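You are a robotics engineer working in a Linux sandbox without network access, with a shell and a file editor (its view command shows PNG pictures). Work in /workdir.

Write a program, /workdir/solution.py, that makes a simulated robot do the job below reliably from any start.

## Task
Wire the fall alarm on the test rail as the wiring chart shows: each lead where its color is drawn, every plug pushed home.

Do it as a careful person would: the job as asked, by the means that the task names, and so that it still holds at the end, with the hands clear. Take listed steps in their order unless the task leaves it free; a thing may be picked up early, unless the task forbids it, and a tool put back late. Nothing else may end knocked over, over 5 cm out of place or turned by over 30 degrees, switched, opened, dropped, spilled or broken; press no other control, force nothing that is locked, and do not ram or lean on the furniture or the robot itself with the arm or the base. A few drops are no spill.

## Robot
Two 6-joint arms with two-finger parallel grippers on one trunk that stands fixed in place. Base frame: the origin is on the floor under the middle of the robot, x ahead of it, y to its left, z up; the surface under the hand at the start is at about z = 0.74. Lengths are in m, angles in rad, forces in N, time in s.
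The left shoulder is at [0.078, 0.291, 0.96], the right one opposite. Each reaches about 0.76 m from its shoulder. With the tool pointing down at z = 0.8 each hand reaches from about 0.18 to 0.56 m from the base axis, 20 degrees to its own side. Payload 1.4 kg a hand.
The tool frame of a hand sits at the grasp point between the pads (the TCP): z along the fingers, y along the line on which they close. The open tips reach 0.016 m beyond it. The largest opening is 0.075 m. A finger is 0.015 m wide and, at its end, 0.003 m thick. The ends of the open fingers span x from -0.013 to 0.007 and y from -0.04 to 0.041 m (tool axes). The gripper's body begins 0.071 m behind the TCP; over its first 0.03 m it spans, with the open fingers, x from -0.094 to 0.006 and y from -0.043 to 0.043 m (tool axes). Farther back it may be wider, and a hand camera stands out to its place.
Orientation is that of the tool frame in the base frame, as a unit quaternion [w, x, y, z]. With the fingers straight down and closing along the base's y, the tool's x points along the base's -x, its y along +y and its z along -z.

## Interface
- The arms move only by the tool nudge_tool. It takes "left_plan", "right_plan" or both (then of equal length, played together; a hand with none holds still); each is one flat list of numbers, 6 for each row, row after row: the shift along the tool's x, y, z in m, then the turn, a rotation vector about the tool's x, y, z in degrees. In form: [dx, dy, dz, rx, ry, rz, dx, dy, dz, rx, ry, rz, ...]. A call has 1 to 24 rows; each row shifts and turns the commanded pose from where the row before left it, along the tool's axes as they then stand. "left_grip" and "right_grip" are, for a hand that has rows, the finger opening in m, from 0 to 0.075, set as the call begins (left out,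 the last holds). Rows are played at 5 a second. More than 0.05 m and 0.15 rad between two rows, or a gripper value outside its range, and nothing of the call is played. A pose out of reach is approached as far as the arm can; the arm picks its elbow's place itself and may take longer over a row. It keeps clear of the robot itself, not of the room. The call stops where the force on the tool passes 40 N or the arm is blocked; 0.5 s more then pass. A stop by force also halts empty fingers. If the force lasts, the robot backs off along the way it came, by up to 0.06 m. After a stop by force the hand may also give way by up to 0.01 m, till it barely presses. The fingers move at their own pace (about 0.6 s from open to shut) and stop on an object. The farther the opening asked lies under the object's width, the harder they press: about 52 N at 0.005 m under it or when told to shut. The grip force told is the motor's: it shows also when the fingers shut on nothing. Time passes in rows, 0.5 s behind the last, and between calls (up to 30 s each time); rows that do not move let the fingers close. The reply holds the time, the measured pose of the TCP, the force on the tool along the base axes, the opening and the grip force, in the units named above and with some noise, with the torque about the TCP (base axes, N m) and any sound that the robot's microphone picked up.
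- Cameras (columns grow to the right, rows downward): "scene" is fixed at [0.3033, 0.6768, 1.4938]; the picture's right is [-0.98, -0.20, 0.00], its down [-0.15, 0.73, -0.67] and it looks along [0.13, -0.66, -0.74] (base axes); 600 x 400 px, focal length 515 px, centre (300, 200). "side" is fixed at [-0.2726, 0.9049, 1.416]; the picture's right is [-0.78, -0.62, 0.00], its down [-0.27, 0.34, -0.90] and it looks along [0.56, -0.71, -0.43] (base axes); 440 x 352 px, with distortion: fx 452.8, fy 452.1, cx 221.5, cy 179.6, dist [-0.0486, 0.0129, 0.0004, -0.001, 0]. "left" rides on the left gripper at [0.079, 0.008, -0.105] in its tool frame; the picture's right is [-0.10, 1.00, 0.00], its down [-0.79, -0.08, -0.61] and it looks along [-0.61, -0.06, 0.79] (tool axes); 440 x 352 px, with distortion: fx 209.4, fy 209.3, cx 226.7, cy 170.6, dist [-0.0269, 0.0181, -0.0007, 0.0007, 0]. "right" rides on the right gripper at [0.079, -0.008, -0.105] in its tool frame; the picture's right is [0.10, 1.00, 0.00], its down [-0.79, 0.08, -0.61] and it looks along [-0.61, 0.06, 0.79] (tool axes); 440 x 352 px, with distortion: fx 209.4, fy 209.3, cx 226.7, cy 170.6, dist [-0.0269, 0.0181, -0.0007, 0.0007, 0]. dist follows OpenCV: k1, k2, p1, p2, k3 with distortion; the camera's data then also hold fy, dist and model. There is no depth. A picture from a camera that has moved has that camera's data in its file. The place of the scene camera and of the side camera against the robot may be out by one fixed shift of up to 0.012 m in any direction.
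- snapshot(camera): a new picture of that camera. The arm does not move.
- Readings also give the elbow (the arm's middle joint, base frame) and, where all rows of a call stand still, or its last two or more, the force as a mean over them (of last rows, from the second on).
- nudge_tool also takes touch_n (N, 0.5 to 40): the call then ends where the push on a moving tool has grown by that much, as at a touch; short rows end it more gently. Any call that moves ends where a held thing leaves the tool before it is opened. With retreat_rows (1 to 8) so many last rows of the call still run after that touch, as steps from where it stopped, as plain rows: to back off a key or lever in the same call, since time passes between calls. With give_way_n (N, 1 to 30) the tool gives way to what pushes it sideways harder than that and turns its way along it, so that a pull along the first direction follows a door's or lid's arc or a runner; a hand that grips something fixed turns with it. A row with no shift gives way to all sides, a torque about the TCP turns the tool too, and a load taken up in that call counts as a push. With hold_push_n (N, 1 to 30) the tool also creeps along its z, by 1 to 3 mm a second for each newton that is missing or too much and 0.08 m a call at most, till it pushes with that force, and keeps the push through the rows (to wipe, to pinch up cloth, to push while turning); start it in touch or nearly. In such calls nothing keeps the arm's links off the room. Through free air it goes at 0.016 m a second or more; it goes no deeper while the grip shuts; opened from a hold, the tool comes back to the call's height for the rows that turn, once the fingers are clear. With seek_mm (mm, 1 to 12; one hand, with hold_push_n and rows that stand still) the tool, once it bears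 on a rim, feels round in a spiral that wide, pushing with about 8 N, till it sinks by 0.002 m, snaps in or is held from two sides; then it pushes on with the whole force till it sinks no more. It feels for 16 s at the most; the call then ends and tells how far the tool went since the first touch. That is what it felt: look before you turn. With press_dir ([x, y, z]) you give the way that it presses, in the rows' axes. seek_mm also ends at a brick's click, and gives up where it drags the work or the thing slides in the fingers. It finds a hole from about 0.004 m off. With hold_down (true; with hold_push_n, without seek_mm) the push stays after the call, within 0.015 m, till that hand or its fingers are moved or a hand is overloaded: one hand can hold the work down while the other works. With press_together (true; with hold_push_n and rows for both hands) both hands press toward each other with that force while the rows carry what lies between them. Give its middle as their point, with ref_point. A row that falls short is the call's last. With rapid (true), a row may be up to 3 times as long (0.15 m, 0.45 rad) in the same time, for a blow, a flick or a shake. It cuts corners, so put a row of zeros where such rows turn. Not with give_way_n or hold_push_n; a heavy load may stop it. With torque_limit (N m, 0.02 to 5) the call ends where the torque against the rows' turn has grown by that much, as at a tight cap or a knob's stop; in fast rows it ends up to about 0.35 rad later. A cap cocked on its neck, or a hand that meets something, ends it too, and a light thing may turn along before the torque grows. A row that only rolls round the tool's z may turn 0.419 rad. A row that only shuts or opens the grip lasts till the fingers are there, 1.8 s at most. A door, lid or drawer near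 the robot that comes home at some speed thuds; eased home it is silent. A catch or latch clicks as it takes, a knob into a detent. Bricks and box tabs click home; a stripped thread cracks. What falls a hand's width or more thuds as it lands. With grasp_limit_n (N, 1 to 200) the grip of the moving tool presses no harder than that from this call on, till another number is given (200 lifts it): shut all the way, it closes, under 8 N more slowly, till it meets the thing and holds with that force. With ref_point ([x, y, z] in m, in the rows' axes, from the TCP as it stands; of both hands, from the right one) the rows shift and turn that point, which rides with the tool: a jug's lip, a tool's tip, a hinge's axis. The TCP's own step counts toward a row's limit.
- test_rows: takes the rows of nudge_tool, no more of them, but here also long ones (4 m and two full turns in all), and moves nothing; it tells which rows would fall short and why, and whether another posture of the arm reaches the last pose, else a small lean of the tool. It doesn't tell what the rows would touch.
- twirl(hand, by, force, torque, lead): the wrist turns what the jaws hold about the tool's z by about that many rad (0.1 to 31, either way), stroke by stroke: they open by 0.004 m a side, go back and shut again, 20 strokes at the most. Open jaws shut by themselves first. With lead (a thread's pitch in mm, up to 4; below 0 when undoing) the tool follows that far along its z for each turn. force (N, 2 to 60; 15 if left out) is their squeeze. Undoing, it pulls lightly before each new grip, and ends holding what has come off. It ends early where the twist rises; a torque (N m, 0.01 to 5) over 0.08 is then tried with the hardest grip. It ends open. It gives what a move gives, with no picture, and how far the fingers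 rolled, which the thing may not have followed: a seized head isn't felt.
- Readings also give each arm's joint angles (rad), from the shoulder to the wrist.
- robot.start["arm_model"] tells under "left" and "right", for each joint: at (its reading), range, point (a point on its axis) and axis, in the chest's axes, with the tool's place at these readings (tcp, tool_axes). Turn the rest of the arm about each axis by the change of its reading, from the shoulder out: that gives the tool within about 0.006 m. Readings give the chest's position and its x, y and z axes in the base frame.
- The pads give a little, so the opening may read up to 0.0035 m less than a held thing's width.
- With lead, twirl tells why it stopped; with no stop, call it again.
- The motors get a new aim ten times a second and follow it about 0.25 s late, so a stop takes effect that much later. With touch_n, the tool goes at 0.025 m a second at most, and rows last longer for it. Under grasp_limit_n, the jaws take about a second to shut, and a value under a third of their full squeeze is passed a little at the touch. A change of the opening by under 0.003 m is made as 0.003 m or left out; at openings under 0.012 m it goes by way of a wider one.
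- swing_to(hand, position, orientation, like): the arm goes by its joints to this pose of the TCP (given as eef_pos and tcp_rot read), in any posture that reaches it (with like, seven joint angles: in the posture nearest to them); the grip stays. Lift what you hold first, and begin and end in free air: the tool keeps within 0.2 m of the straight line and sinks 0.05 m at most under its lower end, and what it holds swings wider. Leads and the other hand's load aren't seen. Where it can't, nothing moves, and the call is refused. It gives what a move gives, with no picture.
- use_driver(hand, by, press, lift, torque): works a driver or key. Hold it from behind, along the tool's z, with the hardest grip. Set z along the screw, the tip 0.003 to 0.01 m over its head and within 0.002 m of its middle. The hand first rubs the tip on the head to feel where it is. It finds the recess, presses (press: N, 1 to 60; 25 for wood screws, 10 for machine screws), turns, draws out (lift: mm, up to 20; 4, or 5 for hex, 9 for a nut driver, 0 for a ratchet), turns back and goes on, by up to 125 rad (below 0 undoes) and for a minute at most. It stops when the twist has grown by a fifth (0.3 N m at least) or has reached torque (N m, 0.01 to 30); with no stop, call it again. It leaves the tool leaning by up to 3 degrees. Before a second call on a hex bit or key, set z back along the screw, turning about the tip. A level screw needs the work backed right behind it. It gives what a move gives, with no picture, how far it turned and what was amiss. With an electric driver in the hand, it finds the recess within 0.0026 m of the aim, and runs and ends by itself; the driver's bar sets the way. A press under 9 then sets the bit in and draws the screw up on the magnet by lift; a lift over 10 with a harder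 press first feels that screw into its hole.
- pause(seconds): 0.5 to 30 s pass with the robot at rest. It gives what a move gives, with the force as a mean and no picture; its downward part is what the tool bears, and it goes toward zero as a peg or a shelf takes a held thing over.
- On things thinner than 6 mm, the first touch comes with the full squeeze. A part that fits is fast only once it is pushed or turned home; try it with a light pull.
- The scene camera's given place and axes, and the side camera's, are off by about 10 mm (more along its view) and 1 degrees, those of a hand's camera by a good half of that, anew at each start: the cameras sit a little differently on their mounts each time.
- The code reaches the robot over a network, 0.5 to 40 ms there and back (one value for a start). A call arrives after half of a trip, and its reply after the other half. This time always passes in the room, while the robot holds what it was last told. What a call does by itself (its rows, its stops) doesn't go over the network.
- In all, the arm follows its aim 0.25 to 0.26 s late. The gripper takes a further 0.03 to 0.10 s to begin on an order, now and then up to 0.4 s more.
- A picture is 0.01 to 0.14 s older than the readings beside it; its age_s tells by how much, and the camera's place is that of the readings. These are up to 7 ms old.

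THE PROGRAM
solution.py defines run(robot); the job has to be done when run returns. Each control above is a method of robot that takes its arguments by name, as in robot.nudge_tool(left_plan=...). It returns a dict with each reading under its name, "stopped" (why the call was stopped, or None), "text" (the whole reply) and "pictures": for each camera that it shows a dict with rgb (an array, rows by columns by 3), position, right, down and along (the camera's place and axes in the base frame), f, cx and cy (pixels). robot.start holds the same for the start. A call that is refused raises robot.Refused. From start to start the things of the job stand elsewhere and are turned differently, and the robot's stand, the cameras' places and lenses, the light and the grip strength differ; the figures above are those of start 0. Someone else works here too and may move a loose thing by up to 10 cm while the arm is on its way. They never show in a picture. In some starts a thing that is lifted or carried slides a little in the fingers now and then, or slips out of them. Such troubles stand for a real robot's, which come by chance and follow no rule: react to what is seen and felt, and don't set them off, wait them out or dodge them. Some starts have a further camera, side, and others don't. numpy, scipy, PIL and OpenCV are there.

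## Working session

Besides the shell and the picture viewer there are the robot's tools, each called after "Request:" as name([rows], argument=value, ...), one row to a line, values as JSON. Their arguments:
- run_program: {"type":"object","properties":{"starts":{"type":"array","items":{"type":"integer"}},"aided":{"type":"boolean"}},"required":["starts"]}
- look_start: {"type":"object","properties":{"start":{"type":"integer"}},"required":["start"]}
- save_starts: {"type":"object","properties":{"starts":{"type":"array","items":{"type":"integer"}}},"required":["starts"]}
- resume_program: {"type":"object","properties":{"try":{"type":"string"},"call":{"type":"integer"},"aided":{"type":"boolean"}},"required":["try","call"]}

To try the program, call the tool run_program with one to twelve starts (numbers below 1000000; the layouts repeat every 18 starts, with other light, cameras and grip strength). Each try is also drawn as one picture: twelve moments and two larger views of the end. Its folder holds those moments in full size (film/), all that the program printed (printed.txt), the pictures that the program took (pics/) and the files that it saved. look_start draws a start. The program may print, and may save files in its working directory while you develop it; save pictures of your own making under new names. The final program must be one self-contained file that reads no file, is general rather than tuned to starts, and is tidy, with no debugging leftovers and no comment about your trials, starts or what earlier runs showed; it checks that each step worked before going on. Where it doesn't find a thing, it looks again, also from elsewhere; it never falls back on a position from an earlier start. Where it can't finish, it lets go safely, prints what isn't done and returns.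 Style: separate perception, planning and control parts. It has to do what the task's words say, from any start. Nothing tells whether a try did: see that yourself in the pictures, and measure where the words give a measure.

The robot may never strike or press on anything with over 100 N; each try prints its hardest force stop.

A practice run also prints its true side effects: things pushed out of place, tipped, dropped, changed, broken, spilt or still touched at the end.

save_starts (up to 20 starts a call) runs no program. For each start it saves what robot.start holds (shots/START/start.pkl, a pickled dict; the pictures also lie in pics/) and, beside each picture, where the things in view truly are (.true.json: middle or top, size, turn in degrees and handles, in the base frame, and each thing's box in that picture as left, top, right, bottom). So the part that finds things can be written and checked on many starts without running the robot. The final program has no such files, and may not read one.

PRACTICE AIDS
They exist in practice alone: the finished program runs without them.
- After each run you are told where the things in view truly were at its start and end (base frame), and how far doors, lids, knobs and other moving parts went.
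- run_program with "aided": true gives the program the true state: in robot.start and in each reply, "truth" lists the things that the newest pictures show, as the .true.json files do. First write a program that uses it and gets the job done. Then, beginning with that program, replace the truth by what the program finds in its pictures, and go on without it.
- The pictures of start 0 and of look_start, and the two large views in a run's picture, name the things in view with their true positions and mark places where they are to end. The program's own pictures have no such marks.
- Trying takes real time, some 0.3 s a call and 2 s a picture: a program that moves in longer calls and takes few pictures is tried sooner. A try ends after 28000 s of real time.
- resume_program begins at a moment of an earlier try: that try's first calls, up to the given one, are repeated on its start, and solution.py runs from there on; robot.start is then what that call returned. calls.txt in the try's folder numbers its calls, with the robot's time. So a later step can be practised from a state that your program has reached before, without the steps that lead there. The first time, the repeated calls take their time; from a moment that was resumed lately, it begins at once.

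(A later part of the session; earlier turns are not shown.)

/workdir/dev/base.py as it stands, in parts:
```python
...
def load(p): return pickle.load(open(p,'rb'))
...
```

```bash
cd /workdir; cat src/p1_geometry.py
```

```text
"""Wire the fall alarm on the test rail as its wiring chart shows.

The marks printed on the rail's units serve as a gauge: each picture of a hand camera that shows
some of them tells where that hand really is. Every plug is found on the table, picked up, measured
in the fingers, lined up with its socket, pushed home and checked.

Parts: known shapes, geometry, perception, planning, control, the job.
"""
import itertools
from dataclasses import dataclass

import cv2
import numpy as np

# ======================================================================================
# Known shapes (m)
# ======================================================================================

HANDS = ("left", "right")
TABLE_Z = 0.74

# Rail frame: origin in the middle of the row of sockets, x into the units, y to the left, z up.
SOCKET_HEIGHT = 0.0395
SOCKET_Y = np.array([365, 270, 156, 110, 64, -64, -110, -156, -280, -405]) / 1000
# Units: middle y, width, top.
UNITS = np.array([[365, 70, 52], [270, 70, 52], [110, 156, 82], [-110, 156, 82],
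                  [-280, 80, 52], [-405, 90, 52]]) / 1000
# Dark marks on the units' fronts: y, z, half width, half height. The sockets come first.
MARKS = np.vstack([
    [[y, 0, 0.0035, 0.0035] for y in SOCKET_Y],
    np.array([
        [366.0, 41.3, 10.2, 3.8], [365.1, 30.1, 20.7, 3.8], [365.8, 16.3, 11.2, 4.1],
        [269.3, 41.3, 17.6, 3.8], [270.3, 30.0, 20.7, 3.8], [270.8, 16.3, 11.2, 4.1],
        [156.5, 67.6, 21.0, 6.6], [86.3, 68.2, 41.1, 6.6], [109.6, 43.6, 48.0, 9.2],
        [157.1, 16.1, 11.2, 4.1], [108.8, 16.2, 18.4, 4.1], [65.4, 15.5, 14.8, 4.1],
        [-85.8, 68.1, 44.2, 6.9], [-154.8, 68.4, 20.7, 6.9], [-110.7, 44.0, 33.5, 10.0],
        [-63.6, 15.9, 12.0, 4.1], [-111.2, 16.1, 16.6, 4.1], [-156.7, 16.3, 19.2, 4.1],
        [-279.9, 41.3, 17.1, 4.1], [-279.7, 30.0, 17.1, 4.1], [-278.4, 15.9, 19.7, 4.1],
        [-404.2, 41.4, 26.1, 4.1], [-404.2, 30.1, 16.1, 4.1], [-404.3, 16.2, 13.0, 4.1],
    ]) / 1000])
PRINT_DEPTH = 0.0005            # the print lies this far behind the sockets' mouths

# Plug frame: origin in the middle of the body, x along the pin.
BODY_LENGTH, BODY_WIDTH, BODY_EDGE = 0.032, 0.015, 0.003
TAIL_LENGTH, TAIL_RADII = 0.010, (0.005, 0.0023)
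PIN_RADIUS = 0.0032
PIN_LENGTH = {"blue": 0.030, "green": 0.030, "yellow": 0.030, "red": 0.030, "black": 0.010}
HUES = {"blue": (45, 100, 190), "green": (45, 135, 60), "yellow": (230, 195, 40), "red": (200, 40, 38)}

# Sections of a finger in the tool frame: z, near x, far x, thickness.
FINGER = np.array([[16, 6.0, -6, 2.7], [-8, 6.4, -24, 6.9], [-43, 6.7, -51, 21], [-56, 6.8, -90, 25.5]]) / 1000
FINGER_TIP = np.array([0, 0, 0.016])
WIDE_OPEN = 0.075


# ======================================================================================
# Geometry
# ======================================================================================

def turn(vector):
    """Rotation matrix of a rotation vector."""
    return cv2.Rodrigues(np.asarray(vector, float))[0]


def turn_vector(rotation):
    """Rotation vector of a rotation matrix."""
    axis = (rotation - rotation.T)[[2, 0, 1], [1, 2, 0]] / 2
    sine, cosine = np.linalg.norm(axis), (np.trace(rotation) - 1) / 2
    if sine > 1e-6:
        return axis * np.arctan2(sine, cosine) / sine
    return axis if cosine > 0 else cv2.Rodrigues(rotation)[0].ravel()


def pose(rotation=None, position=(0, 0, 0)):
    matrix = np.eye(4)
    if rotation is not None:
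        matrix[:3, :3] = rotation
    matrix[:3, 3] = position
    return matrix


def shift(*position):
    return pose(None, position)


def spin(x=0.0, y=0.0, z=0.0):
    """Pose turned about z, then the new y, then the new x (degrees)."""
    x, y, z = np.radians([x, y, z])
    return pose(turn([0, 0, z]) @ turn([0, y, 0]) @ turn([x, 0, 0]))


def step(six):
    """Pose of a shift and a rotation vector."""
    return pose(turn(six[3:]), six[:3])


def inverse(matrix):
    return pose(matrix[:3, :3].T, -matrix[:3, :3].T @ matrix[:3, 3])


def difference(start, end):
    """The step, in the axes of start, that leads from start to end."""
    change = inverse(start) @ end
    return np.r_[change[:3, 3], turn_vector(change[:3, :3])]


def place(matrix, points):
    return np.asarray(points) @ matrix[:3, :3].T + matrix[:3, 3]


def heading(matrix):
    """Direction of the x axis on the table, in degrees."""
    return np.degrees(np.arctan2(matrix[1, 0], matrix[0, 0]))


def wrap(degrees):
    return (degrees + 180) % 360 - 180


def squared_up(columns):
    left, _, right = np.linalg.svd(np.array(columns, float).T)
    return left @ right


def quaternion_turn(quaternion):
    w, vector = quaternion[0], np.array(quaternion[1:], float)
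    sine = np.linalg.norm(vector)
    return turn(vector * 2 * np.arctan2(sine, w) / max(sine, 1e-12))


def jacobian(function, x, value, size=1e-5):
    return np.array([(function(x + size * unit) - value) / size for unit in np.eye(len(x))]).T


def fit(residuals, start, mean, covariance, rounds=6, outlier=2.0):
    """Robust least squares under a Gaussian prior; gives the estimate and its covariance."""
    x, prior = np.array(start, float), np.linalg.inv(covariance)
    for _ in range(rounds):
        value = residuals(x)
        slope = jacobian(residuals, x, value)
        weighted = slope.T / (1 + (value / outlier) ** 2)
        covariance = np.linalg.inv(weighted @ slope + prior)
        change = covariance @ (weighted @ value + prior @ (x - mean))
        x -= change
        if np.abs(change).max() < 2e-5:
            break
    return x, covariance


class Chain:
    """Kinematics of one arm, as its motors tell them."""

    JOINTS = [0, 1, 3, 4, 5, 6]
    LINK_MASSES = np.array([1.2, 1.0, 0.45, 0.4, 0.75])

    def __init__(self, start, hand):
        model = start["arm_model"][hand]
        chest = pose(squared_up(start["chest axes"]), start["chest position"])
        self.zero = np.array(model["at"])[self.JOINTS]
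        self.low, self.high = np.array(model["range"])[self.JOINTS].T
        self.points = place(chest, np.array(model["point"])[self.JOINTS])
        axes = np.array(model["axis"])[self.JOINTS] @ chest[:3, :3].T
        self.axes = axes / np.linalg.norm(axes, axis=1, keepdims=True)
        self.tool = chest @ pose(squared_up(model["tool_axes"]), model["tcp"])

    def walk(self, joints):
        """Tool pose, and a point and the direction of each joint's axis."""
        rotation, origin = np.eye(3), np.zeros(3)
        points, axes = np.empty((6, 3)), np.empty((6, 3))
        for i, angle in enumerate(joints - self.zero):
            points[i], axes[i] = rotation @ self.points[i] + origin, rotation @ self.axes[i]
            rotation = rotation @ turn(self.axes[i] * angle)
            origin = points[i] - rotation @ self.points[i]
        return pose(rotation, origin) @ self.tool, points, axes

    def forward(self, joints):
        return self.walk(joints)[0]

    def slopes(self, joints):
        """Tool pose and its Jacobian in base axes."""
        tool, points, axes = self.walk(joints)
        return tool, np.vstack([np.cross(axes, tool[:3, 3] - points).T, axes.T])

    def solve(self, goal, joints, margin=0.0):
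        """Joint angles for a tool pose, sought from the given ones, and whether they reach it."""
        scale = np.array([1, 1, 1, 0.2, 0.2, 0.2])
        for _ in range(25):
            tool, slope = self.slopes(joints)
            error = scale * np.r_[goal[:3, 3] - tool[:3, 3], turn_vector(goal[:3, :3] @ tool[:3, :3].T)]
            if np.linalg.norm(error) < 2e-5:
                break
            slope *= scale[:, None]
            change = np.linalg.solve(slope.T @ slope + 2e-5 * np.eye(6), slope.T @ error)
            change *= min(1.0, 0.5 / np.abs(change).max())
            before, joints = joints, np.clip(joints + change, self.low + margin, self.high - margin)
            if np.abs(joints - before).max() < 1e-4:
                break
        return joints, np.linalg.norm(error) < 5e-4

    def weight_torques(self, joints):
        tool, points, axes = self.walk(joints)
        middles = np.array([(points[1] + points[2]) / 2, (points[2] + points[3]) / 2, points[4], points[5],
                            place(tool, [-0.035, 0, -0.11])])
        levers = np.array([self.LINK_MASSES[max(i - 1, 0):] @ (middles[max(i - 1, 0):] - points[i])
                           for i in range(6)])
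        return 9.81 * (axes[:, 1] * levers[:, 0] - axes[:, 0] * levers[:, 1])


def ring(x, radius, count=8):
    angles = np.arange(count) * 2 * np.pi / count
    return np.c_[np.full(count, x), radius * np.cos(angles), radius * np.sin(angles)]


def corners(low, high):
    return np.array(list(itertools.product(*zip(low, high))), float)


def plug_parts():
    """The coloured parts of a plug, each as the corners of a convex solid: body and tail."""
    half = np.array([BODY_LENGTH, BODY_WIDTH, BODY_WIDTH]) / 2
    outward = corners([0, 0, 0], [1, 1, 1])[1:]
    reaches = half - BODY_EDGE + BODY_EDGE * outward / np.linalg.norm(outward, axis=1, keepdims=True)
    body = np.vstack([corners(-reach, reach) for reach in reaches])
    tail = np.vstack([ring(-half[0], TAIL_RADII[0]), ring(-half[0] - TAIL_LENGTH, TAIL_RADII[1])])
    return [body, tail]


def pin_part(colour):
    return np.vstack([ring(BODY_LENGTH / 2 + x, PIN_RADIUS) for x in (0, PIN_LENGTH[colour])])


def finger_parts(opening, sides=(1, -1)):
    """The fingers as convex solids in the tool frame."""
    parts = []
    for side in sides:
        inner = opening / 2
        sections = [np.array([[near, side * inner, z], [far, side * inner, z],
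                              [near, side * (inner + thick), z], [far, side * (inner + min(thick, 0.004)), z]])
                    for z, near, far, thick in FINGER]
        parts += [np.vstack(pair) for pair in zip(sections, sections[1:])]
    return parts


def palm_parts(opening):
    """What lies behind the fingers: their feet, the slide and the motor."""
    reach = opening / 2 + 0.03
    return [corners([-0.094, -reach, -0.072], [0.010, reach, -0.052]),
            corners([-0.098, -0.046, -0.092], [0.012, 0.046, -0.056]),
            corners([-0.098, -0.035, -0.20], [-0.008, 0.035, -0.09])]
```

```bash
cd /workdir; cat src/p2_perception.py
```

```text
# ======================================================================================
# Perception
# ======================================================================================

class View:
    """One picture of a hand camera. Its pose is the best estimate of where that camera truly was."""

    def __init__(self, hand, picture, opening):
        self.hand, self.opening = hand, opening
        self.rgb = np.asarray(picture["rgb"], np.float32)
        self.grey = np.ascontiguousarray(self.rgb[..., 1])
        self.read_pose = pose(squared_up([picture[k] for k in ("right", "down", "along")]), picture["position"])
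        self.focal = np.array([picture["f"], picture.get("fy", picture["f"])], float)
        self.centre = np.array([picture["cx"], picture["cy"]], float) - 0.5
        self.bend = np.array(picture.get("dist", np.zeros(5)), float)
        self.size = np.array(self.grey.shape[::-1])
        self.pose = self.read_pose
        self.tool = None
        self.marks = {}
        self.covers = {}

    def project(self, points, camera=None):
        """Pixels of points; those beside or behind the camera land far outside the picture."""
        camera = self.pose if camera is None else camera
        local = (np.asarray(points) - camera[:3, 3]) @ camera[:3, :3]
        x, y = np.moveaxis(local[..., :2] / np.maximum(local[..., 2:], 1e-3), -1, 0)
        square = np.minimum(x * x + y * y, 2.5)
        k1, k2, p1, p2, k3 = self.bend
        gain = 1 + square * (k1 + square * (k2 + square * k3))
        skew = 2 * np.clip(x * y, -2, 2)
        bent = np.stack([x * gain + p1 * skew + p2 * (square + 2 * np.minimum(x * x, 2.5)),
                         y * gain + p2 * skew + p1 * (square + 2 * np.minimum(y * y, 2.5))], -1)
        return bent * self.focal + self.centre

    def inside(self, pixels, border=1):
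        return ((pixels >= border) & (pixels <= self.size - 1 - border)).all(-1)

    def sample(self, image, points, camera=None):
        """The image's values at a 2-d grid of points, and which of these are in the picture."""
        pixels = self.project(points, camera).astype(np.float32)
        return cv2.remap(image, pixels[..., 0], pixels[..., 1], cv2.INTER_LINEAR), self.inside(pixels)

    def shadow(self, parts, frame, grow=0):
        """Mask of the pixels that convex solids, given in a frame, cover."""
        mask = np.zeros(self.grey.shape, np.uint8)
        for part in parts:
            outline = cv2.convexHull(np.round(self.project(place(frame, part)) * 8).astype(np.int32))
            cv2.fillConvexPoly(mask, outline, 1, shift=3)
        return (cv2.dilate(mask, disc(grow)) if grow else mask) > 0

    def gripper_mask(self, grow=2):
        return (self.shadow(finger_parts(self.opening), self.tool, grow)
                | self.shadow(palm_parts(self.opening), self.tool, 5))

    def coverage(self, parts, frame, pixels, blur, camera=None):
        """How much of each pixel convex solids cover, with soft edges."""
        distance = np.min([outline_distance(self.project(place(frame, part), camera), pixels)
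                           for part in parts], axis=0)
        return 0.5 - 0.5 * np.tanh(distance / blur)

    def balanced(self):
        """The picture with the table's grey as 1 in all three colours."""
        if "balanced" not in self.covers:
            pixels = self.rgb[::3, ::3].reshape(-1, 3)
            light = pixels.mean(1)
            plain = pixels[(np.ptp(pixels, axis=1) < 0.3 * light) & (light > 0.6 * np.percentile(light, 90))]
            top = self.rgb[:self.size[1] // 2:3, ::3].reshape(-1, 3)
            tint = np.median(top / np.maximum(top.mean(1, keepdims=True), 1), axis=0)
            self.covers["balanced"] = self.rgb / (tint * np.median(plain.mean(1))).astype(np.float32)
        return self.covers["balanced"]

    def cover(self, colour):
        """How much of each pixel a lead of this colour covers (0 to 1)."""
        if colour not in self.covers:
            self.covers[colour] = dark_cover(self.balanced()) if colour == "black" \
                else colour_cover(self.balanced(), HUES[colour])
        return self.covers[colour]


def disc(radius):
    return cv2.getStructuringElement(cv2.MORPH_ELLIPSE, (2 * radius + 1,) * 2)


def outline_distance(points, pixels):
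    """Signed distance of pixels from the convex outline of points; below zero inside."""
    outline = points[cv2.convexHull(points.astype(np.float32), returnPoints=False)[:, 0]]
    edges = np.roll(outline, -1, 0) - outline
    normals = edges[:, ::-1] * [1, -1] / np.maximum(np.hypot(*edges.T), 1e-9)[:, None]
    return (pixels @ normals.T - (outline * normals).sum(1)).max(1)


def colour_cover(image, hue):
    hue = np.array(hue, np.float32) - np.mean(hue, dtype=np.float32)
    hue /= np.linalg.norm(hue)
    light = image.mean(2)
    chroma = image - light[..., None]
    strength = chroma @ hue
    match = strength / np.maximum(np.linalg.norm(chroma, axis=2), 1e-3)
    core = (match > 0.93) & (strength > 0.09) & (strength > 0.36 * light)
    full = cv2.dilate(strength * core, disc(2))
    cover = np.clip(strength / np.maximum(full, 1e-3), 0, 1) * (full > 0) * (match > 0.6)
    solid = cv2.morphologyEx((core | (cover > 0.5)).astype(np.uint8), cv2.MORPH_CLOSE, disc(1))
    return np.maximum(cover, cv2.erode(solid, disc(1))).astype(np.float32)


def dark_cover(image):
    light = image.max(2)
    core = (light < 0.45) & (np.ptp(image, axis=2) < 0.09)
    darkest = cv2.erode(np.where(core, light, 9).astype(np.float32), disc(2))
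    ground = np.maximum(cv2.dilate(light, disc(3)), 0.6)
    cover = np.clip((ground - light) / np.maximum(ground - darkest, 0.1), 0, 1) * (darkest < 9)
    cover *= np.ptp(image, axis=2) < 0.14
    solid = cv2.morphologyEx((core | (cover > 0.5)).astype(np.uint8), cv2.MORPH_CLOSE, disc(1))
    return np.maximum(cover, cv2.erode(solid, disc(1))).astype(np.float32)


def pixels_of(mask):
    return np.argwhere(mask)[:, ::-1].astype(float)


# ---- the rail ------------------------------------------------------------------------

def front_grid(ys, zs):
    y, z = np.meshgrid(ys, zs)
    return np.stack([np.zeros_like(y), y, z], -1)


def rail_pattern(ys, zs):
    """What the units' fronts look like: above zero on the marks, below zero between them."""
    _, y, z = np.moveaxis(front_grid(ys, zs), -1, 0)
    pattern, front = np.zeros(y.shape, np.float32), np.zeros(y.shape, bool)
    for middle, width, top in UNITS:
        front |= (abs(y - middle) < width / 2 - 0.005) & (z < top - 0.004)
    for index, (mark_y, mark_z, half_width, half_height) in enumerate(MARKS):
        weight = 3 if index < len(SOCKET_Y) else 1 if half_height < 0.006 else 0.5
        pattern[(abs(y - mark_y) < half_width) & (abs(z - mark_z) < half_height)] = weight
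    return cv2.GaussianBlur((pattern - pattern[front].mean()) * front, (0, 0), 0.7)


def search_rail(view, camera, reach, distances, rolls, yaws):
    """The camera pose in the rail frame, near a guess, from which the fronts look most as they should."""
    cell = 0.002
    ys, zs = np.arange(0.41, -0.46, -cell), np.arange(0.085, -0.02, -cell)
    pattern = rail_pattern(ys, zs)
    across, up = (np.array(reach) / cell).astype(int)
    grid = front_grid(ys[0] + cell * (across - np.arange(len(ys) + 2 * across)),
                      zs[0] + cell * (up - np.arange(len(zs) + 2 * up)))
    grey = cv2.GaussianBlur(view.grey, (0, 0), 0.6)
    pivot = shift(*place(camera, [0, 0, 0.13]))
    found = []
    for distance, roll, yaw in itertools.product(distances, rolls, yaws):
        guess = shift(distance, 0, 0) @ pivot @ spin(x=roll, z=yaw) @ inverse(pivot) @ camera
        image, seen = view.sample(grey, grid, guess)
        ground = cv2.morphologyEx(image, cv2.MORPH_CLOSE, np.ones((7, 7), np.uint8))
        dark = np.clip(1 - image / np.maximum(ground, 1), 0, 0.45) * (seen & (ground > 70))
        _, score, _, (column, row) = cv2.minMaxLoc(cv2.matchTemplate(dark, pattern, cv2.TM_CCORR))
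        found.append((score, shift(0, (column - across) * cell, (row - up) * cell) @ guess))
    return max(found, key=lambda entry: entry[0])[1]


def measure_mark(view, camera, index, hidden):
    """Pixel of the middle of a mark near where it is expected, or None where it is not in plain sight."""
    y, z, half_width, half_height = MARKS[index]
    cell, socket = 0.0005, index < len(SOCKET_Y)
    margin = (0.004, 0.004) if socket else (0.0035, 0.0018 if half_height < 0.006 else 0.0025)
    ys, zs = (np.arange(-n, n + 1) * cell for n in np.round(np.add((half_width, half_height), margin) / cell))
    middle = np.array([y, z])
    for _ in range(5):
        grid = front_grid(middle[0] + ys, middle[1] + zs)
        image, seen = view.sample(view.grey, grid, camera)
        rim = np.r_[image[0], image[-1], image[:, 0], image[:, -1]]
        ground = max(np.percentile(rim, 70), 1)
        dark = np.clip(0.9 - image / ground, 0, None)
        if not seen.all() or dark.sum() < 5:
            return None
        middle = middle + np.array([dark.sum(0) @ ys, dark.sum(1) @ zs]) / dark.sum()
    ink = dark.sum() * cell ** 2 / (4 * half_width * half_height)
    plain = np.percentile(rim, 2) > 0.75 * ground and not view.sample(hidden, grid, camera)[0].any()
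    if plain and (0.2 if socket else 0.08) < ink < 0.7 and np.abs(middle - (y, z)).max() < 0.005:
        return view.project([0, *middle], camera)
    return None


def measure_marks(view, camera, hidden):
    hidden = hidden.astype(np.uint8)
    points = np.c_[np.zeros(len(MARKS)), MARKS[:, :2]]
    sight = points - camera[:3, 3]
    distance = np.linalg.norm(sight, axis=1)
    clear = view.inside(view.project(points, camera), 3) & (sight[:, 0] > 0.4 * distance) & (distance < 0.6)
    pixels = {index: measure_mark(view, camera, index, hidden) for index in np.flatnonzero(clear)}
    return {index: pixel for index, pixel in pixels.items() if pixel is not None}


def mark_errors(view, camera, marks):
    """How far the measured marks lie from where that camera would see them, in standard deviations."""
    indices = np.array(list(marks))
    socket = indices < len(SOCKET_Y)
    points = np.c_[np.where(socket, 0, PRINT_DEPTH), MARKS[indices, :2]]
    spread = np.where(socket[:, None], [0.12, 0.12], [0.6, 0.18])
    return ((view.project(points, camera) - np.array(list(marks.values()))) / spread).ravel()


class Calibration:
    """Where the rail stands and how the true hands differ from their readings.

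    The state holds the rail's place and heading and, for each arm, the joints' offsets, their sag
    under the arm's weight, the camera's turn on its mount and a small rest that fades as the arm moves.
    """

    SAG = np.radians([0, 0.07, -0.06, 0.55, 0.6, 0.6])
    REST = np.r_[[0.0007] * 3, np.radians([0.25] * 3)]
    ARM_SPREAD = np.r_[np.radians([1, 0.8, 0.8, 1.5, 2, 2.5]), np.radians([0.01, 0.03, 0.03, 0.15, 0.3, 0.3]),
                       np.radians([0.4] * 3), REST]

    def __init__(self, start, chains):
        self.chains = chains
        self.state = np.r_[0.5, 0, TABLE_Z + SOCKET_HEIGHT, 0, np.zeros(2 * len(self.ARM_SPREAD))]
        self.covariance = np.diag(np.r_[0.1, 0.1, 0.0005, 0.2, self.ARM_SPREAD, self.ARM_SPREAD] ** 2)
        self.read_mount, self.mount, self.last_joints = {}, {}, {}
        for hand in HANDS:
            view = View(hand, start["pictures"][hand], WIDE_OPEN)
            tool = pose(quaternion_turn(start[f"{hand}_tcp_rot"]), start[f"{hand}_eef_pos"])
            self.mount[hand] = self.read_mount[hand] = inverse(tool) @ view.read_pose
            self.last_joints[hand] = chains[hand].zero

    def share(self, hand):
        """Indices of the state that bear on this hand: the rail's, then the arm's."""
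        count = len(self.ARM_SPREAD)
        return np.r_[0:4, 4 + count * HANDS.index(hand) + np.arange(count)]

    def rail(self, values=None):
        values = self.state if values is None else values
        return pose(turn([0, 0, values[3]]), values[:3])

    def joint_errors(self, hand, joints, values):
        return values[4:10] + (self.SAG + values[10:16]) * self.chains[hand].weight_torques(joints)

    def tool(self, hand, joints, values=None):
        """True pose of the tool at these joint readings."""
        values = self.state[self.share(hand)] if values is None else values
        return self.chains[hand].forward(joints + self.joint_errors(hand, joints, values)) @ step(values[19:25])

    def camera_in_tool(self, hand, values=None):
        values = self.state[self.share(hand)] if values is None else values
        return shift(*FINGER_TIP) @ pose(turn(values[16:19])) @ shift(*-FINGER_TIP) @ self.mount[hand]

    def joints_for(self, hand, tool, near, margin=0.0):
        """Joint readings at which the tool truly has this pose, and whether the arm reaches it."""
        values, chain = self.state[self.share(hand)], self.chains[hand]
        goal = tool @ inverse(step(values[19:25]))
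        joints, reached = chain.solve(goal, near + self.joint_errors(hand, near, values))
        joints = joints - self.joint_errors(hand, joints - values[4:10], values)
        return joints, reached and (joints > chain.low + margin).all() and (joints < chain.high - margin).all()

    def find_mount(self, views):
        """Set where the camera sits on its hand from the outline of the open fingers in some pictures."""
        view, hand = views[0], views[0].hand
        grey = np.sort([v.grey for v in views], axis=0)[-2]
        darkest, lightest = cv2.erode(grey, disc(3)), cv2.dilate(grey, disc(3))
        level = 1.7 * np.median(grey[-40:, view.size[0] // 3:-view.size[0] // 3])
        cover = np.where(lightest - darkest > 45, (lightest - grey) / np.maximum(lightest - darkest, 1), grey < level)
        view.tool = np.eye(4)
        view.pose = self.read_mount[hand]
        parts, x = finger_parts(view.opening), np.zeros(3)
        tips = view.shadow([corners([-0.012, -0.06, -0.022], [0.012, 0.06, 0.028])], view.tool, 8)
        for blur, stride in ((6, 5), (2.5, 3), (0.9, 1)):
            pixels = pixels_of(tips)[::stride]
            seen = cv2.GaussianBlur(cover.astype(np.float32), (0, 0), max(0.8 * blur - 0.7, 0.01))[tips][::stride]
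            x, _ = fit(lambda x: (view.coverage(parts, view.tool, pixels, blur, shift(*x) @ view.pose) - seen) / 0.2,
                       x, np.zeros(3), np.eye(3) * 0.006 ** 2)
        self.mount[hand] = shift(*x) @ self.read_mount[hand]

    def fade(self, hand, joints):
        kept = 0.8 * np.exp(-np.linalg.norm(joints - self.last_joints[hand]) / 0.4)
        rest = self.share(hand)[19:]
        self.state[rest] *= kept
        self.covariance[rest] *= kept
        self.covariance[:, rest] *= kept
        self.covariance[rest, rest] += (1 - kept ** 2) * self.REST ** 2
        self.last_joints[hand] = joints

    def locate(self, view, joints, blockers=(), search=None):
        """Give the view its true pose and learn from the marks in it. Blockers: (parts, frame or None for the tool)."""
        hand, share = view.hand, self.share(view.hand)
        self.fade(hand, joints)
        mean, covariance = self.state[share], self.covariance[np.ix_(share, share)]

        def camera(values):
            return inverse(self.rail(values)) @ self.tool(hand, joints, values) @ self.camera_in_tool(hand, values)

        def settle(values):
            view.tool = self.tool(hand, joints, values)
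            view.pose = view.tool @ self.camera_in_tool(hand, values)

        settle(mean)
        hidden = view.gripper_mask(1)
        for parts, frame in blockers:
            hidden |= view.shadow(parts, view.tool if frame is None else frame, 1)
        guess, values, view.marks = camera(mean), mean, {}
        if search:
            guess = search_rail(view, guess, **search)
            values, _ = fit(lambda v: difference(guess, camera(v)) / 0.002, mean, mean, covariance, outlier=99)
        for _ in range(3):
            marks = measure_marks(view, guess, hidden)
            if len(marks) < 3:
                return False
            values, narrowed = fit(lambda v: mark_errors(view, camera(v), marks), values, mean, covariance, 4)
            before, guess = guess, camera(values)
            if np.abs(mark_errors(view, guess, marks) - mark_errors(view, before, marks)).max() < 4:
                break
        if np.percentile(np.abs(mark_errors(view, guess, marks)), 75) > 2.5 or (search and len(marks) < 8):
            return False
        gain = self.covariance[:, share] @ np.linalg.inv(covariance)
        self.state = self.state + gain @ (values - mean)
        self.covariance = self.covariance - gain @ (covariance - narrowed) @ gain.T
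        view.marks = marks
        settle(values)
        return True


# ---- the plugs -----------------------------------------------------------------------

@dataclass
class Plug:
    colour: str
    pose: np.ndarray
    misfit: float = 0.0     # share of the outline's area that the picture contradicts
    range: float = 0.0      # distance from the camera that saw it


def fit_plug(view, colour, guess, spread, hidden, blurs=(2.0, 0.9)):
    """Move a plug's outline onto the picture; spread tells how far each of its six freedoms may go."""
    parts, cover, free = plug_parts(), view.cover(colour), np.flatnonzero(spread)
    x = np.zeros(len(free))

    def frame(x):
        six = np.zeros(6)
        six[free] = x
        return guess @ step(six)

    for blur in blurs:
        near = view.shadow(parts, frame(x), int(2 * blur) + 1) & ~hidden
        if near.sum() < 20:
            return Plug(colour, guess, 9.0)
        pixels = pixels_of(near)
        seen = cv2.GaussianBlur(cover, (0, 0), max(0.8 * blur - 0.7, 0.01))[near]
        x, _ = fit(lambda x: (view.coverage(parts, frame(x), pixels, blur) - seen) / 0.3,
                   x, np.zeros(len(free)), np.diag(np.asarray(spread)[free] ** 2), 5)
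    drawn = view.coverage(parts, frame(x), pixels, blur)
    misfit = ((drawn - seen) ** 2).sum() / max(drawn.sum(), 1)
    return Plug(colour, frame(x), misfit, np.linalg.norm(frame(x)[:3, 3] - view.pose[:3, 3]))


LYING_Z = TABLE_Z + BODY_WIDTH / 2
TABLE_X, TABLE_Y = np.arange(0.17, 0.58, 0.001), np.arange(-0.56, 0.56, 0.001)


def table_grid(height):
    x, y = np.meshgrid(TABLE_X, TABLE_Y, indexing="ij")
    return np.stack([x, y, np.full_like(x, height)], -1)


def find_lying_plugs(view, colour, rail, hidden):
    """The plugs of this colour that the view shows on the table in front of the rail."""
    grid = table_grid(LYING_Z)[::2, ::2]
    cover, seen = view.sample(view.cover(colour) * ~hidden, grid)
    solid = (cover > 0.5) & seen & (place(inverse(rail), grid)[..., 0] < -0.002)
    depth = cv2.distanceTransform(solid.astype(np.uint8), cv2.DIST_L2, 5) * 0.002
    depth = cv2.GaussianBlur(depth, (0, 0), 1.5)
    plugs = []
    for _ in range(5):
        cell = np.unravel_index(depth.argmax(), depth.shape)
        if depth[cell] < 0.004:
            break
        plug = fit_lying_plug(view, colour, grid[cell], hidden)
        depth[np.linalg.norm(grid - grid[cell], axis=-1) < 0.012] = 0
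        if plug.misfit < 0.2 and all(np.linalg.norm(difference(p.pose, plug.pose)[:3]) > 0.012 for p in plugs):
            plugs.append(plug)
            covered = view.shadow(plug_parts(), plug.pose, 1).astype(np.uint8)
            depth[view.sample(covered, grid)[0] > 0] = 0
    return plugs


def fit_lying_plug(view, colour, position, hidden):
    """The best plug near a place on the table, whichever way it points."""
    flat = [0.01, 0.01, 0, 0, 0, 0.5]
    guesses = [shift(*position) @ spin(z=angle) for angle in range(0, 180, 20)]
    near = view.shadow([corners([-0.02, -0.02, -0.008], [0.02, 0.02, 0.008])], guesses[0]) & ~hidden
    pixels, seen = pixels_of(near), view.cover(colour)[near]
    if len(pixels) < 20:
        return Plug(colour, guesses[0], 9.0)
    guesses.sort(key=lambda g: ((view.coverage(plug_parts()[:1], g, pixels, 1.5) - seen) ** 2).sum())
    best = min((fit_plug(view, colour, guess, flat, hidden) for guess in guesses[:2]), key=lambda p: p.misfit)
    other = fit_plug(view, colour, best.pose @ spin(z=180), flat, hidden, blurs=(0.9,))
    return max((best, other), key=lambda plug: tail_evidence(view, plug, hidden) - 5 * plug.misfit)


def tail_evidence(view, plug, hidden):
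    """How much more of the lead's colour shows behind a plug than before it (-1 to 1)."""
    along = BODY_LENGTH / 2 + np.arange(0.004, 0.0161, 0.002)
    shares = []
    for side in (-1, 1):
        points = place(plug.pose, np.c_[side * along, 0 * along, 0 * along])[None]
        cover, seen = view.sample(view.cover(plug.colour), points)
        seen &= view.sample(hidden.astype(np.uint8), points)[0] == 0
        shares.append(np.where(seen, cover, 0.5).mean())
    return shares[0] - shares[1]


def outline_samples(view, frame):
    """Points along the outline of a plug's body (plug frame) and the outward direction of each in the picture."""
    body = plug_parts()[0]
    pixels = view.project(place(frame, body))
    hull = cv2.convexHull(pixels.astype(np.float32), returnPoints=False)[:, 0]
    starts, edges = body[hull], np.roll(body[hull], -1, 0) - body[hull]
    runs = np.roll(pixels[hull], -1, 0) - pixels[hull]
    lengths = np.maximum(np.hypot(*runs.T), 1e-9)
    ends = np.cumsum(lengths)
    along = np.arange(0, ends[-1], 1.0)
    index = np.searchsorted(ends, along, "right")
    share = 1 - (ends[index] - along) / lengths[index]
    return starts[index] + edges[index] * share[:, None], (runs[:, ::-1] * [1, -1] / lengths[:, None])[index]


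def fit_edges(view, plug, spread, hidden, reaches=(5, 2.5, 1.5)):
    """Move a near plug's outline onto the edges in the picture; unlike colours, these show in shade and gloss."""
    free = np.flatnonzero(spread)
    shade, x = np.ascontiguousarray(view.balanced().min(2)), np.zeros(len(free))

    def frame(x):
        six = np.zeros(6)
        six[free] = x
        return plug.pose @ step(six)

    for reach in reaches:
        points, normals = outline_samples(view, frame(x))
        offsets = np.arange(-reach - 1, reach + 1.01, 0.125)
        lines = (view.project(place(frame(x), points))[:, None] + normals[:, None] * offsets[:, None]).astype(np.float32)
        profiles = cv2.remap(shade, lines[..., 0], lines[..., 1], cv2.INTER_CUBIC)
        covered = cv2.remap(hidden.astype(np.uint8), lines[..., 0], lines[..., 1], cv2.INTER_NEAREST) > 0
        covered |= ~view.inside(lines)
        rises = (profiles[:, 16:] - profiles[:, :-16]) * ~(covered[:, 16:] | covered[:, :-16])
        best = (rises * np.exp(-0.3 * (offsets[8:-8] / reach) ** 2)).argmax(1)
        rows, middle = np.arange(len(points)), len(offsets) // 2
        open_view = ~covered[:, middle - 8:middle + 9].any(1)
        found = open_view & (rises[rows, best] > 0.1) & (best > 0) & (best < rises.shape[1] - 1)
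        if found.sum() < 8:
            return Plug(plug.colour, plug.pose, 9.0)
        edges = lines[rows, best + 8]

        def errors(x):
            return ((view.project(place(frame(x), points)) - edges) * normals).sum(1)

        x, _ = fit(lambda x: errors(x)[found] / 0.5, x, np.zeros(len(free)), np.diag(np.asarray(spread)[free] ** 2),
                   outlier=0.5 * reach)
    misfit = 1 - (found & (np.abs(errors(x)) < 0.8)).sum() / open_view.sum()
    return Plug(plug.colour, frame(x), misfit, np.linalg.norm(frame(x)[:3, 3] - view.pose[:3, 3]))
```

```bash
cd /workdir; cat src/p4_control.py; cat dev/exp.py dev/rec.py; cat solution.py
```

```text
# ======================================================================================
# Control
# ======================================================================================

class Arm:
    """Moves one arm along joint paths and makes up for the friction of its soft joints."""

    SLACK = np.radians([0.15, 0.85, 0.6, 0.85, 0.6, 0.55])     # how far each joint trails its command
    FINE = np.radians([0.03, 0.04, 0.05, 0.08, 0.1, 0.15])    # smaller errors of a joint are left alone
    JERK = np.radians([0.05, 0.12, 0.12, 0.17, 0.2, 0.25])    # how far a sticking joint may miss a small step
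    STIFFNESS = np.array([80, 80, 80, 10, 10, 10])            # N m / rad
    MAX_ROWS = 24

    def __init__(self, robot, hand, calibration):
        self.robot, self.hand, self.calibration = robot, hand, calibration
        self.chain = calibration.chains[hand]
        self.side = np.zeros(6)         # the way each joint was last driven
        self.read(robot.start)

    def read(self, reply):
        joints = np.array(reply[f"{self.hand}_joint angles"])[Chain.JOINTS]
        tool, slope = self.chain.slopes(joints)
        slope, rounding = slope[:3], np.array(reply[f"{self.hand}_eef_pos"]) - tool[:3, 3]
        self.joints = joints + slope.T @ np.linalg.solve(slope @ slope.T + 0.04 * np.eye(3), rounding)
        self.width = reply[f"{self.hand}_grip_width"]
        self.force = np.array(reply.get(f"{self.hand}_mean force", reply[f"{self.hand}_wrist_force"]))
        self.reply = reply

    def tool(self):
        return self.calibration.tool(self.hand, self.joints)

    def joints_for(self, tool):
        return self.calibration.joints_for(self.hand, tool, self.joints)[0]

    def command(self):
        """The joints' present command, as far as the readings tell it."""
        return self.joints + self.SLACK * self.side

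    def play(self, commands, pace=0.03, still=1, opening=None, **options):
        """Lead the command through these joint angles, the first being where it stands. False if stopped."""
        poses = [self.chain.forward(commands[0])]
        for start, end in zip(commands, commands[1:]):
            span = difference(poses[-1], self.chain.forward(end))
            count = int(np.ceil(max(np.linalg.norm(span[:3]) / pace, np.linalg.norm(span[3:]) / 0.12, 1e-9)))
            poses += [self.chain.forward(start + (end - start) * (i + 1) / count) for i in range(count)]
        rows = [difference(a, b) for a, b in zip(poses, poses[1:])] + [np.zeros(6)] * still
        if opening is not None:
            options[f"{self.hand}_grip"] = float(opening)
        for first in range(0, len(rows), self.MAX_ROWS):
            plan = np.array(rows[first:first + self.MAX_ROWS]) * np.repeat([1, 180 / np.pi], 3)
            self.read(self.robot.nudge_tool(**{f"{self.hand}_plan": plan.ravel().tolist()}, **options))
            if self.reply["stopped"]:
                return False
        return True

    def follow(self, path, **options):
        """Bring the joints along a path of joint angles. False if stopped."""
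        commands, aim = [self.command()], self.joints
        for joints in path:
            moves = np.abs(joints - aim) > self.FINE
            self.side = np.where(moves, np.sign(joints - aim), self.side)
            aim = np.where(moves, joints, aim)
            commands.append(aim + self.SLACK * self.side)
        return self.play(commands, **options)

    def line(self, goal, start=None):
        """Joint path of a straight move of the true tool."""
        start = self.tool() if start is None else start
        span = difference(start, goal)
        count = int(np.ceil(max(np.linalg.norm(span[:3]) / 0.025, np.linalg.norm(span[3:]) / 0.1, 1e-9)))
        path = [self.joints]
        for i in range(count):
            path.append(self.calibration.joints_for(self.hand, start @ step(span * (i + 1) / count), path[-1])[0])
        return path[1:]

    def small_step(self, goal, point, tolerances):
        """Joint angles that best bring a frame on the tool to its goal, sparing joints that would jerk."""
        frame = self.tool() @ point
        _, points, axes = self.chain.walk(self.joints)
        slope = np.vstack([np.cross(axes, frame[:3, 3] - points) @ frame[:3, :3], axes @ frame[:3, :3]]).reshape(2, 6, 3)
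        slope = np.hstack(slope).T / tolerances[:, None]
        error = difference(frame, goal) / tolerances
        best = error @ error, np.zeros(6)
        for used in map(np.array, itertools.product((False, True), repeat=6)):
            change = np.linalg.pinv(slope * used) @ error
            jerk = self.JERK * used * np.where(change * self.side > 0, 1, 2)
            cost = ((slope @ change - error) ** 2).sum() + ((slope * jerk) ** 2).sum()
            best = min(best, (cost, change), key=lambda entry: entry[0])
        return self.joints + best[1]

    def grip(self, opening):
        return self.play([self.command()], still=2, opening=opening)

    def picture(self):
        return View(self.hand, self.robot.snapshot(camera=self.hand)["pictures"][self.hand], self.width)
import sys; sys.path.insert(0,'/workdir/dev')
from sol import *
from rec import Rec
import pickle,traceback
np.set_printoptions(suppress=True,linewidth=220,precision=2)
S=np.r_[[1e3]*3,[57.3]*3]
def hp(x,y,z,yaw,tilt,lean=0): return shift(x,y,z)@spin(z=yaw)@spin(x=lean)@spin(y=-tilt)@pose(np.diag([-1.,1,-1]))
LOG=open('log.txt','w')
def P(*a): print(*a,file=LOG,flush=True)
def wrapper(go):
  def run(robot):
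    robot=Rec(robot)
    try: go(robot)
    except Exception: traceback.print_exc()
    robot.save()
  return run
"""dev only: wraps the robot and logs every call (pictures stay in pics/ too)."""
import pickle, time, numpy as np
class Rec:
    def __init__(s,robot):
        s._r=robot; s.start=robot.start; s.Refused=robot.Refused; s.log=[('start',{},robot.start)]
    def __getattr__(s,name):
        f=getattr(s._r,name)
        def g(**kw):
            r=f(**kw); s.log.append((name,kw,r)); return r
        return g
    def save(s): pickle.dump(s.log,open('log.pkl','wb'))
import sys; sys.path.insert(0,'/workdir/dev')
from exp import *
@wrapper
def run(robot):
    st=robot.start; cal=Calibration(st,{h:Chain(st,h) for h in HANDS}); arms={h:Arm(robot,h,cal) for h in HANDS}
    SG={'left':1,'right':-1}
    def move(a,x,y,z,yaw=0,tilt=0,lean=0,**k):
        s=SG[a.hand]; a.follow(a.line(hp(x,s*y,z,s*yaw,tilt,s*lean)),**k)
        if a.reply['stopped']: print(a.reply['stopped'])
    move(arms['right'],0.27,0.42,1.0)
    for h in HANDS:
        a=arms[h]; V=[]
        for p in [(0.34,0.15,0.93,0,25),(0.34,0.04,0.93,0,25),(0.29,0.10,0.92,0,0),(0.29,0.33,0.92,0,0),(0.34,0.32,0.93,0,25)]:
            move(a,*p); V.append((a.picture(),a.joints))
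        cal.find_mount([v for v,q in V])
        for n,k in enumerate((0,1,4,2,3)):
            v,q=V[k]
            s=dict(reach=(0.14,0.04),distances=np.arange(-0.06,0.061,0.01),rolls=(-4,-2,0,2,4),yaws=(-8,-4,0,4,8)) if n==0 else dict(reach=(0.02,0.02),distances=(-0.01,0,0.01),rolls=(-1.5,0,1.5),yaws=(0,)) if n<3 else None
            P(h,k,cal.locate(v,q,search=s),len(v.marks))
        X=cal.state[0]
        for p in [(X-0.10,0.32,0.84,0,38),(X-0.14,0.24,0.85,-50,25),(X-0.15,0.18,0.86,0,15,20),(X-0.14,0.12,0.85,40,25),(X-0.10,0.05,0.84,0,38),(X-0.12,0.10,0.92,0,38),(X-0.07,0.12,1.02,0,38)]:
            move(a,*p,opening=0.03); v=a.picture(); P(h,cal.locate(v,a.joints),len(v.marks))
        move(a,0.27,0.42,1.0)
    print(cal.state[:4])
```

```bash
cd /workdir; ls runs/006_start0 runs/008_start0 runs/008_start0/pics shots/0 shots/0/pics; cat dev/mont.py; cat dev/t_plug.py; ls v | head -50
```

```text
runs/006_start0:
calls.txt
film
film.png
log.pkl
log.txt
pics
printed.txt
solution.py

runs/008_start0:
calls.txt
film
film.png
log.pkl
log.txt
pics
printed.txt
solution.py

runs/008_start0/pics:
000_left.json
000_left.png
000_right.json
000_right.png
000_scene.json
000_scene.png
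000_side.json
000_side.png
003_left.json
003_left.png
005_left.json
005_left.png
008_left.json
008_left.png
010_left.json
010_left.png
012_left.json
012_left.png
015_left.json
015_left.png
017_left.json
017_left.png
020_left.json
020_left.png
022_left.json
022_left.png
024_left.json
024_left.png
027_left.json
027_left.png
029_left.json
029_left.png
033_right.json
033_right.png
035_right.json
035_right.png
038_right.json
038_right.png
040_right.json
040_right.png
042_right.json
042_right.png
045_right.json
045_right.png
047_right.json
047_right.png
050_right.json
050_right.png
052_right.json
052_right.png
054_right.json
054_right.png
057_right.json
057_right.png
059_right.json
059_right.png

shots/0:
pics
start.pkl

shots/0/pics:
000_left.json
000_left.png
000_left.true.json
000_right.json
000_right.png
000_right.true.json
000_scene.json
000_scene.png
000_scene.true.json
000_side.json
000_side.png
000_side.true.json
import sys
from PIL import Image, ImageDraw
def mont(files,out,scale=1.0,cols=3,rot=True,crop=None):
    ims=[]
    for f in files:
        im=Image.open(f).convert('RGB')
        if rot and ('left' in f or 'right' in f): im=im.rotate(180)
        if crop: im=im.crop(crop)
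        im=im.resize((int(im.width*scale),int(im.height*scale)),Image.BICUBIC)
        ImageDraw.Draw(im).text((3,3),f.split('/')[-1],fill=(255,0,255))
        ims.append(im)
    w=max(i.width for i in ims);h=max(i.height for i in ims)
    cols=min(cols,len(ims))
    W=Image.new('RGB',(w*cols,h*((len(ims)+cols-1)//cols)))
    for k,im in enumerate(ims): W.paste(im,((k%cols)*w,(k//cols)*h))
    W.save(out)
if __name__=='__main__':
    import argparse
    a=argparse.ArgumentParser(); a.add_argument('files',nargs='+'); a.add_argument('-o',default='/workdir/v/m.png'); a.add_argument('-s',type=float,default=1); a.add_argument('-c',type=int,default=3); a.add_argument('-n',action='store_true'); a.add_argument('-k',default=None)
    a=a.parse_args(); mont(a.files,a.o,a.s,a.c,not a.n,tuple(map(int,a.k.split(','))) if a.k else None)
import sys,time; sys.path.insert(0,'/workdir/dev')
from sol import *
import sol,pickle
np.set_printoptions(suppress=True,linewidth=220,precision=2)
OUT=pickle.load(open('/tmp/cal.pkl','rb'))
def true_plugs(truth):
    out=[]
    for t in (truth['things'] if isinstance(truth,dict) else truth):
        if t['name'].endswith('plug'):
            c=t['name'].split()[0]; P=shift(*t['centre'])@spin(z=t['yaw']+90)
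            out.append((c,P))
    return out
if __name__=='__main__':
  R=[]
  for run,cal,V in OUT:
    T=true_plugs(pickle.load(open(f'shots/{run}/start.pkl','rb')).get('truth') or __import__('json').load(open(f'shots/{run}/pics/000_scene.true.json')))
    for k,v in enumerate(V):
        if k%34<6: continue
        v.covers={}
        t=time.time(); hid=v.gripper_mask(2); line=f'{run} {k} m{len(v.marks)}'
        for c in PIN_LENGTH:
            for p in find_lying_plugs(v,c,cal.rail(),hid):
                ds=[difference(P,p.pose) for cc,P in T if cc==c]
                d=min(ds,key=lambda d:np.linalg.norm(d[:2])) if ds else np.full(6,9.)
                line+=' | %s %.1f %.1f %.0f m%.2f r%.0f'%(c[:3],d[0]*1e3,d[1]*1e3,np.degrees(d[5]),p.misfit,p.range*100)
                R.append((run,k,c,d,p))
        print(line,'%.1fs'%(time.time()-t))
  pickle.dump(R,open('/tmp/plugs.pkl','wb'))
left.png
m.png
m0.png
m1.png
m2.png
right.png
scene.png
side.png
```

View /workdir/start0/pics/000_scene.png

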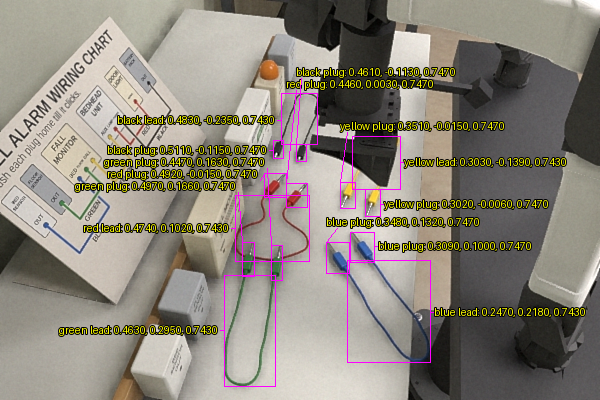

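```bash
cd /workdir; python3 - <<'E'
import json,glob,numpy as np
for s in range(18):
    T={}
    for f in glob.glob(f'shots/{s}/pics/*.true.json'):
        d=json.load(open(f)); d=d['things'] if isinstance(d,dict) else d
        for t in d: T[(t['name'],tuple(t['centre']))]=t
    if s==0: print(sorted(set(k[0] for k in T)))
    o=[]
    for (n,c),t in sorted(T.items()):
        if n.endswith('plug'): o.append('%s(%d,%d,%d)'%(n[:3],c[0]*1e3,c[1]*1e3,(t['yaw']+270)%360-180))
    print(s,' '.join(o))
E
cat runs/006_start0/solution.py
```

```text
['black lead', 'black plug', 'blue lead', 'blue plug', 'green lead', 'green plug', 'red lead', 'red plug', 'yellow lead', 'yellow plug']
0 bla(461,-113,89) bla(511,-115,89) blu(309,100,-51) blu(348,132,-51) gre(447,163,-86) gre(497,166,-86) red(446,3,-111) red(492,-15,-111) yel(302,-6,80) yel(351,-15,80)
1 bla(444,-220,93) bla(494,-218,93) blu(359,-8,-88) blu(409,-7,-88) gre(456,125,-93) gre(505,123,-93) red(459,-138,-94) red(509,-141,-94) yel(356,-92,53) yel(396,-122,53)
2 bla(342,-207,95) bla(392,-203,95) blu(260,124,-102) blu(309,114,-102) gre(420,246,-114) gre(465,226,-114) red(389,-45,-101) red(438,-54,-101) yel(256,-65,97) yel(305,-59,97)
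3 bla(388,-253,94) bla(438,-249,94) blu(298,80,-87) blu(348,82,-87) gre(453,128,-97) gre(503,122,-97) red(434,-144,-93) red(484,-147,-93) yel(342,-91,69) yel(389,-109,69)
4 bla(455,-171,50) bla(497,-208,54) blu(419,60,-102) blu(468,50,-102) gre(447,205,-70) gre(494,223,-70) red(459,-77,-96) red(509,-82,-96) yel(357,-101,99) yel(406,-94,100)
5 bla(389,-183,98) bla(438,-175,98) blu(320,121,-94) blu(370,118,-94) gre(390,289,-96) gre(439,284,-96) red(409,78,-87) red(459,81,-87) yel(267,18,75) yel(316,5,75)
6 bla(422,-314,109) bla(470,-298,109) blu(295,32,-120) blu(338,7,-120) gre(401,126,-77) gre(450,137,-77) red(395,-195,-90) red(445,-195,-90) yel(305,-174,60) yel(348,-199,60)
7 bla(399,-321,104) bla(447,-308,104) blu(291,40,-68) blu(338,58,-68) gre(387,136,-96) gre(437,131,-96) red(400,-208,-79) red(449,-199,-79) yel(289,-110,92) yel(339,-108,92)
8 bla(457,-195,65) bla(503,-216,65) blu(344,146,-118) blu(388,122,-117) gre(458,171,-90) gre(499,169,-94) red(458,-95,-90) red(508,-95,-90) yel(343,-25,96) yel(393,-20,96)
9 bla(438,-261,84) bla(487,-266,84) blu(305,18,-65) blu(350,39,-65) gre(450,141,-79) gre(499,151,-79) red(439,-56,-62) red(483,-33,-62) yel(302,-81,91) yel(352,-80,91)
10 bla(411,-190,106) bla(459,-177,106) blu(277,103,-97) blu(327,97,-97) gre(402,257,-89) gre(452,258,-89) red(399,-37,-121) red(441,-63,-121) yel(245,5,94) yel(294,9,94)
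11 bla(340,-239,92) bla(391,-237,94) blu(372,-5,-102) blu(421,-15,-102) gre(458,212,-105) gre(506,198,-105) red(442,-105,-98) red(491,-113,-98) yel(350,-116,100) yel(399,-107,100)
12 bla(412,-111,119) bla(455,-87,119) blu(253,178,-76) blu(302,190,-76) gre(403,334,-112) gre(450,315,-112) red(390,-6,-91) red(440,-7,-91) yel(366,113,80) yel(415,104,80)
13 bla(450,-218,100) bla(499,-209,100) blu(349,165,-126) blu(390,136,-126) gre(479,240,-111) gre(494,204,-114) red(457,-47,-83) red(507,-41,-83) yel(329,-78,102) yel(378,-68,102)
14 bla(406,-172,82) bla(456,-179,82) blu(275,145,-96) blu(325,140,-96) gre(403,236,-91) gre(453,235,-91) red(408,-49,-83) red(458,-43,-83) yel(300,16,84) yel(349,11,84)
15 bla(341,-147,98) bla(390,-140,98) blu(316,161,-126) blu(356,131,-126) gre(451,166,-83) gre(501,172,-83) red(428,4,-123) red(470,-23,-123) yel(315,-53,100) yel(364,-44,100)
16 bla(283,-232,92) bla(333,-230,92) blu(270,106,-112) blu(316,87,-112) gre(409,151,-101) gre(458,142,-101) red(378,-35,-110) red(425,-52,-110) yel(269,-105,114) yel(314,-84,114)
17 bla(345,-256,71) bla(392,-273,71) blu(292,107,-123) blu(334,79,-123) gre(404,142,-98) gre(453,135,-97) red(408,-125,-90) red(458,-124,-90) yel(307,-38,97) yel(357,-32,97)
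import sys; sys.path.insert(0,'/workdir/dev')
from exp import *
@wrapper
def run(robot):
    cal,held,side,n=pickle.load(open('/workdir/dev/state.pkl','rb'))
    a=Arm(robot,'left',cal); a.side=side
    grasp=hp(-0.007,0,0.0098,0,40); held=inverse(grasp)@step([.0035,-.0003,-.0006,0,.016,0])
    tip=held@shift(0.046,0,0)
    sock=lambda d:cal.rail()@shift(d,SOCKET_Y[2],0)
    def look():
        v=a.picture(); ok=cal.locate(v,a.joints,blockers=[(plug_parts(),a.tool()@held)])
        p=fit_edges(v,Plug('blue',v.tool@held),[.002,.0005,.002,0.02,.05,.01],v.gripper_mask(0))
        P(' look',ok,len(v.marks),'slip',difference(held,inverse(v.tool)@p.pose)*S,p.misfit)
    a.follow(a.line(sock(-0.03)@inverse(tip))); P(difference(sock(0),a.tool()@tip)*S)
    tol=np.r_[.003,.0007,.0007,np.radians([3,1,1])]
    for d in (-0.022,-0.015,-0.009,-0.004):
        look()
        a.follow([a.small_step(sock(d),tip,tol)],still=0); P(d,difference(sock(0),a.tool()@tip)*S,a.side)
    look()
    c=a.command(); lag=c-a.joints; F=0; depth=difference(sock(0),a.tool()@tip)[0]
    for i in range(22):
        q=a.joints_for(sock(depth+0.003)@inverse(tip))
        _,pts,ax=a.chain.walk(q); at=(a.chain.forward(q)@held)[:3,3]
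        tau=np.cross(ax,at-pts)@(cal.rail()[:3,0]*F)
        c1=q+lag+tau/a.STIFFNESS
        ok=a.play([c,c1],still=1); c=c1
        e=difference(sock(0),a.tool()@tip)
        P(i,'F',F,e*S,'dq',np.degrees(c-a.joints),a.force,a.reply['stopped'],{k:v for k,v in a.reply.items() if k not in robot.start and 'mean' not in k})
        if not ok: break
        if e[0]-depth<0.0012: F+=3; look()
        depth=e[0]
        if F>36: break
    P(a.reply['text']); look()
    a.play([c,a.command()]); P(difference(sock(0),a.tool()@tip)*S,a.force)
    a.grip(0.03); a.picture()
    a.follow(a.line(shift(-0.01,0,0.04)@a.tool())); a.picture()
```

```bash
cd /workdir; python3 dev/mont.py shots/{1,2,3,4,5,6,7,8,9}/pics/000_scene.png -s 0.9 -c 3 -k 100,0,500,400 -o v/m.png; cat dev/mosaic0.py | head -40
```

```text
import sys; sys.path.insert(0,'/workdir/dev')
from base import *
st,V=views('/workdir/runs/003_start3')
S,M,O=load('/tmp/s3.pkl')
c=S.mean(0); ey=S[0]-S[9]; ey/=np.linalg.norm(ey); ex=np.cross(ey,[0,0,1]); ex/=np.linalg.norm(ex); ez=np.cross(ex,ey)
yy,zz=np.meshgrid(np.arange(0.43,-0.48,-0.0005),np.arange(0.095,-0.045,-0.0005))
P=c+yy[...,None]*ey+zz[...,None]*ez
ims=[]
for k in M:
    uv=V[k].proj(P,M[k]).astype(np.float32); ims.append(cv2.remap(V[k].rgb,uv[...,0],uv[...,1],cv2.INTER_CUBIC))
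cv2.imwrite('/workdir/v/m.png',np.vstack(ims[:5])[...,::-1])
```

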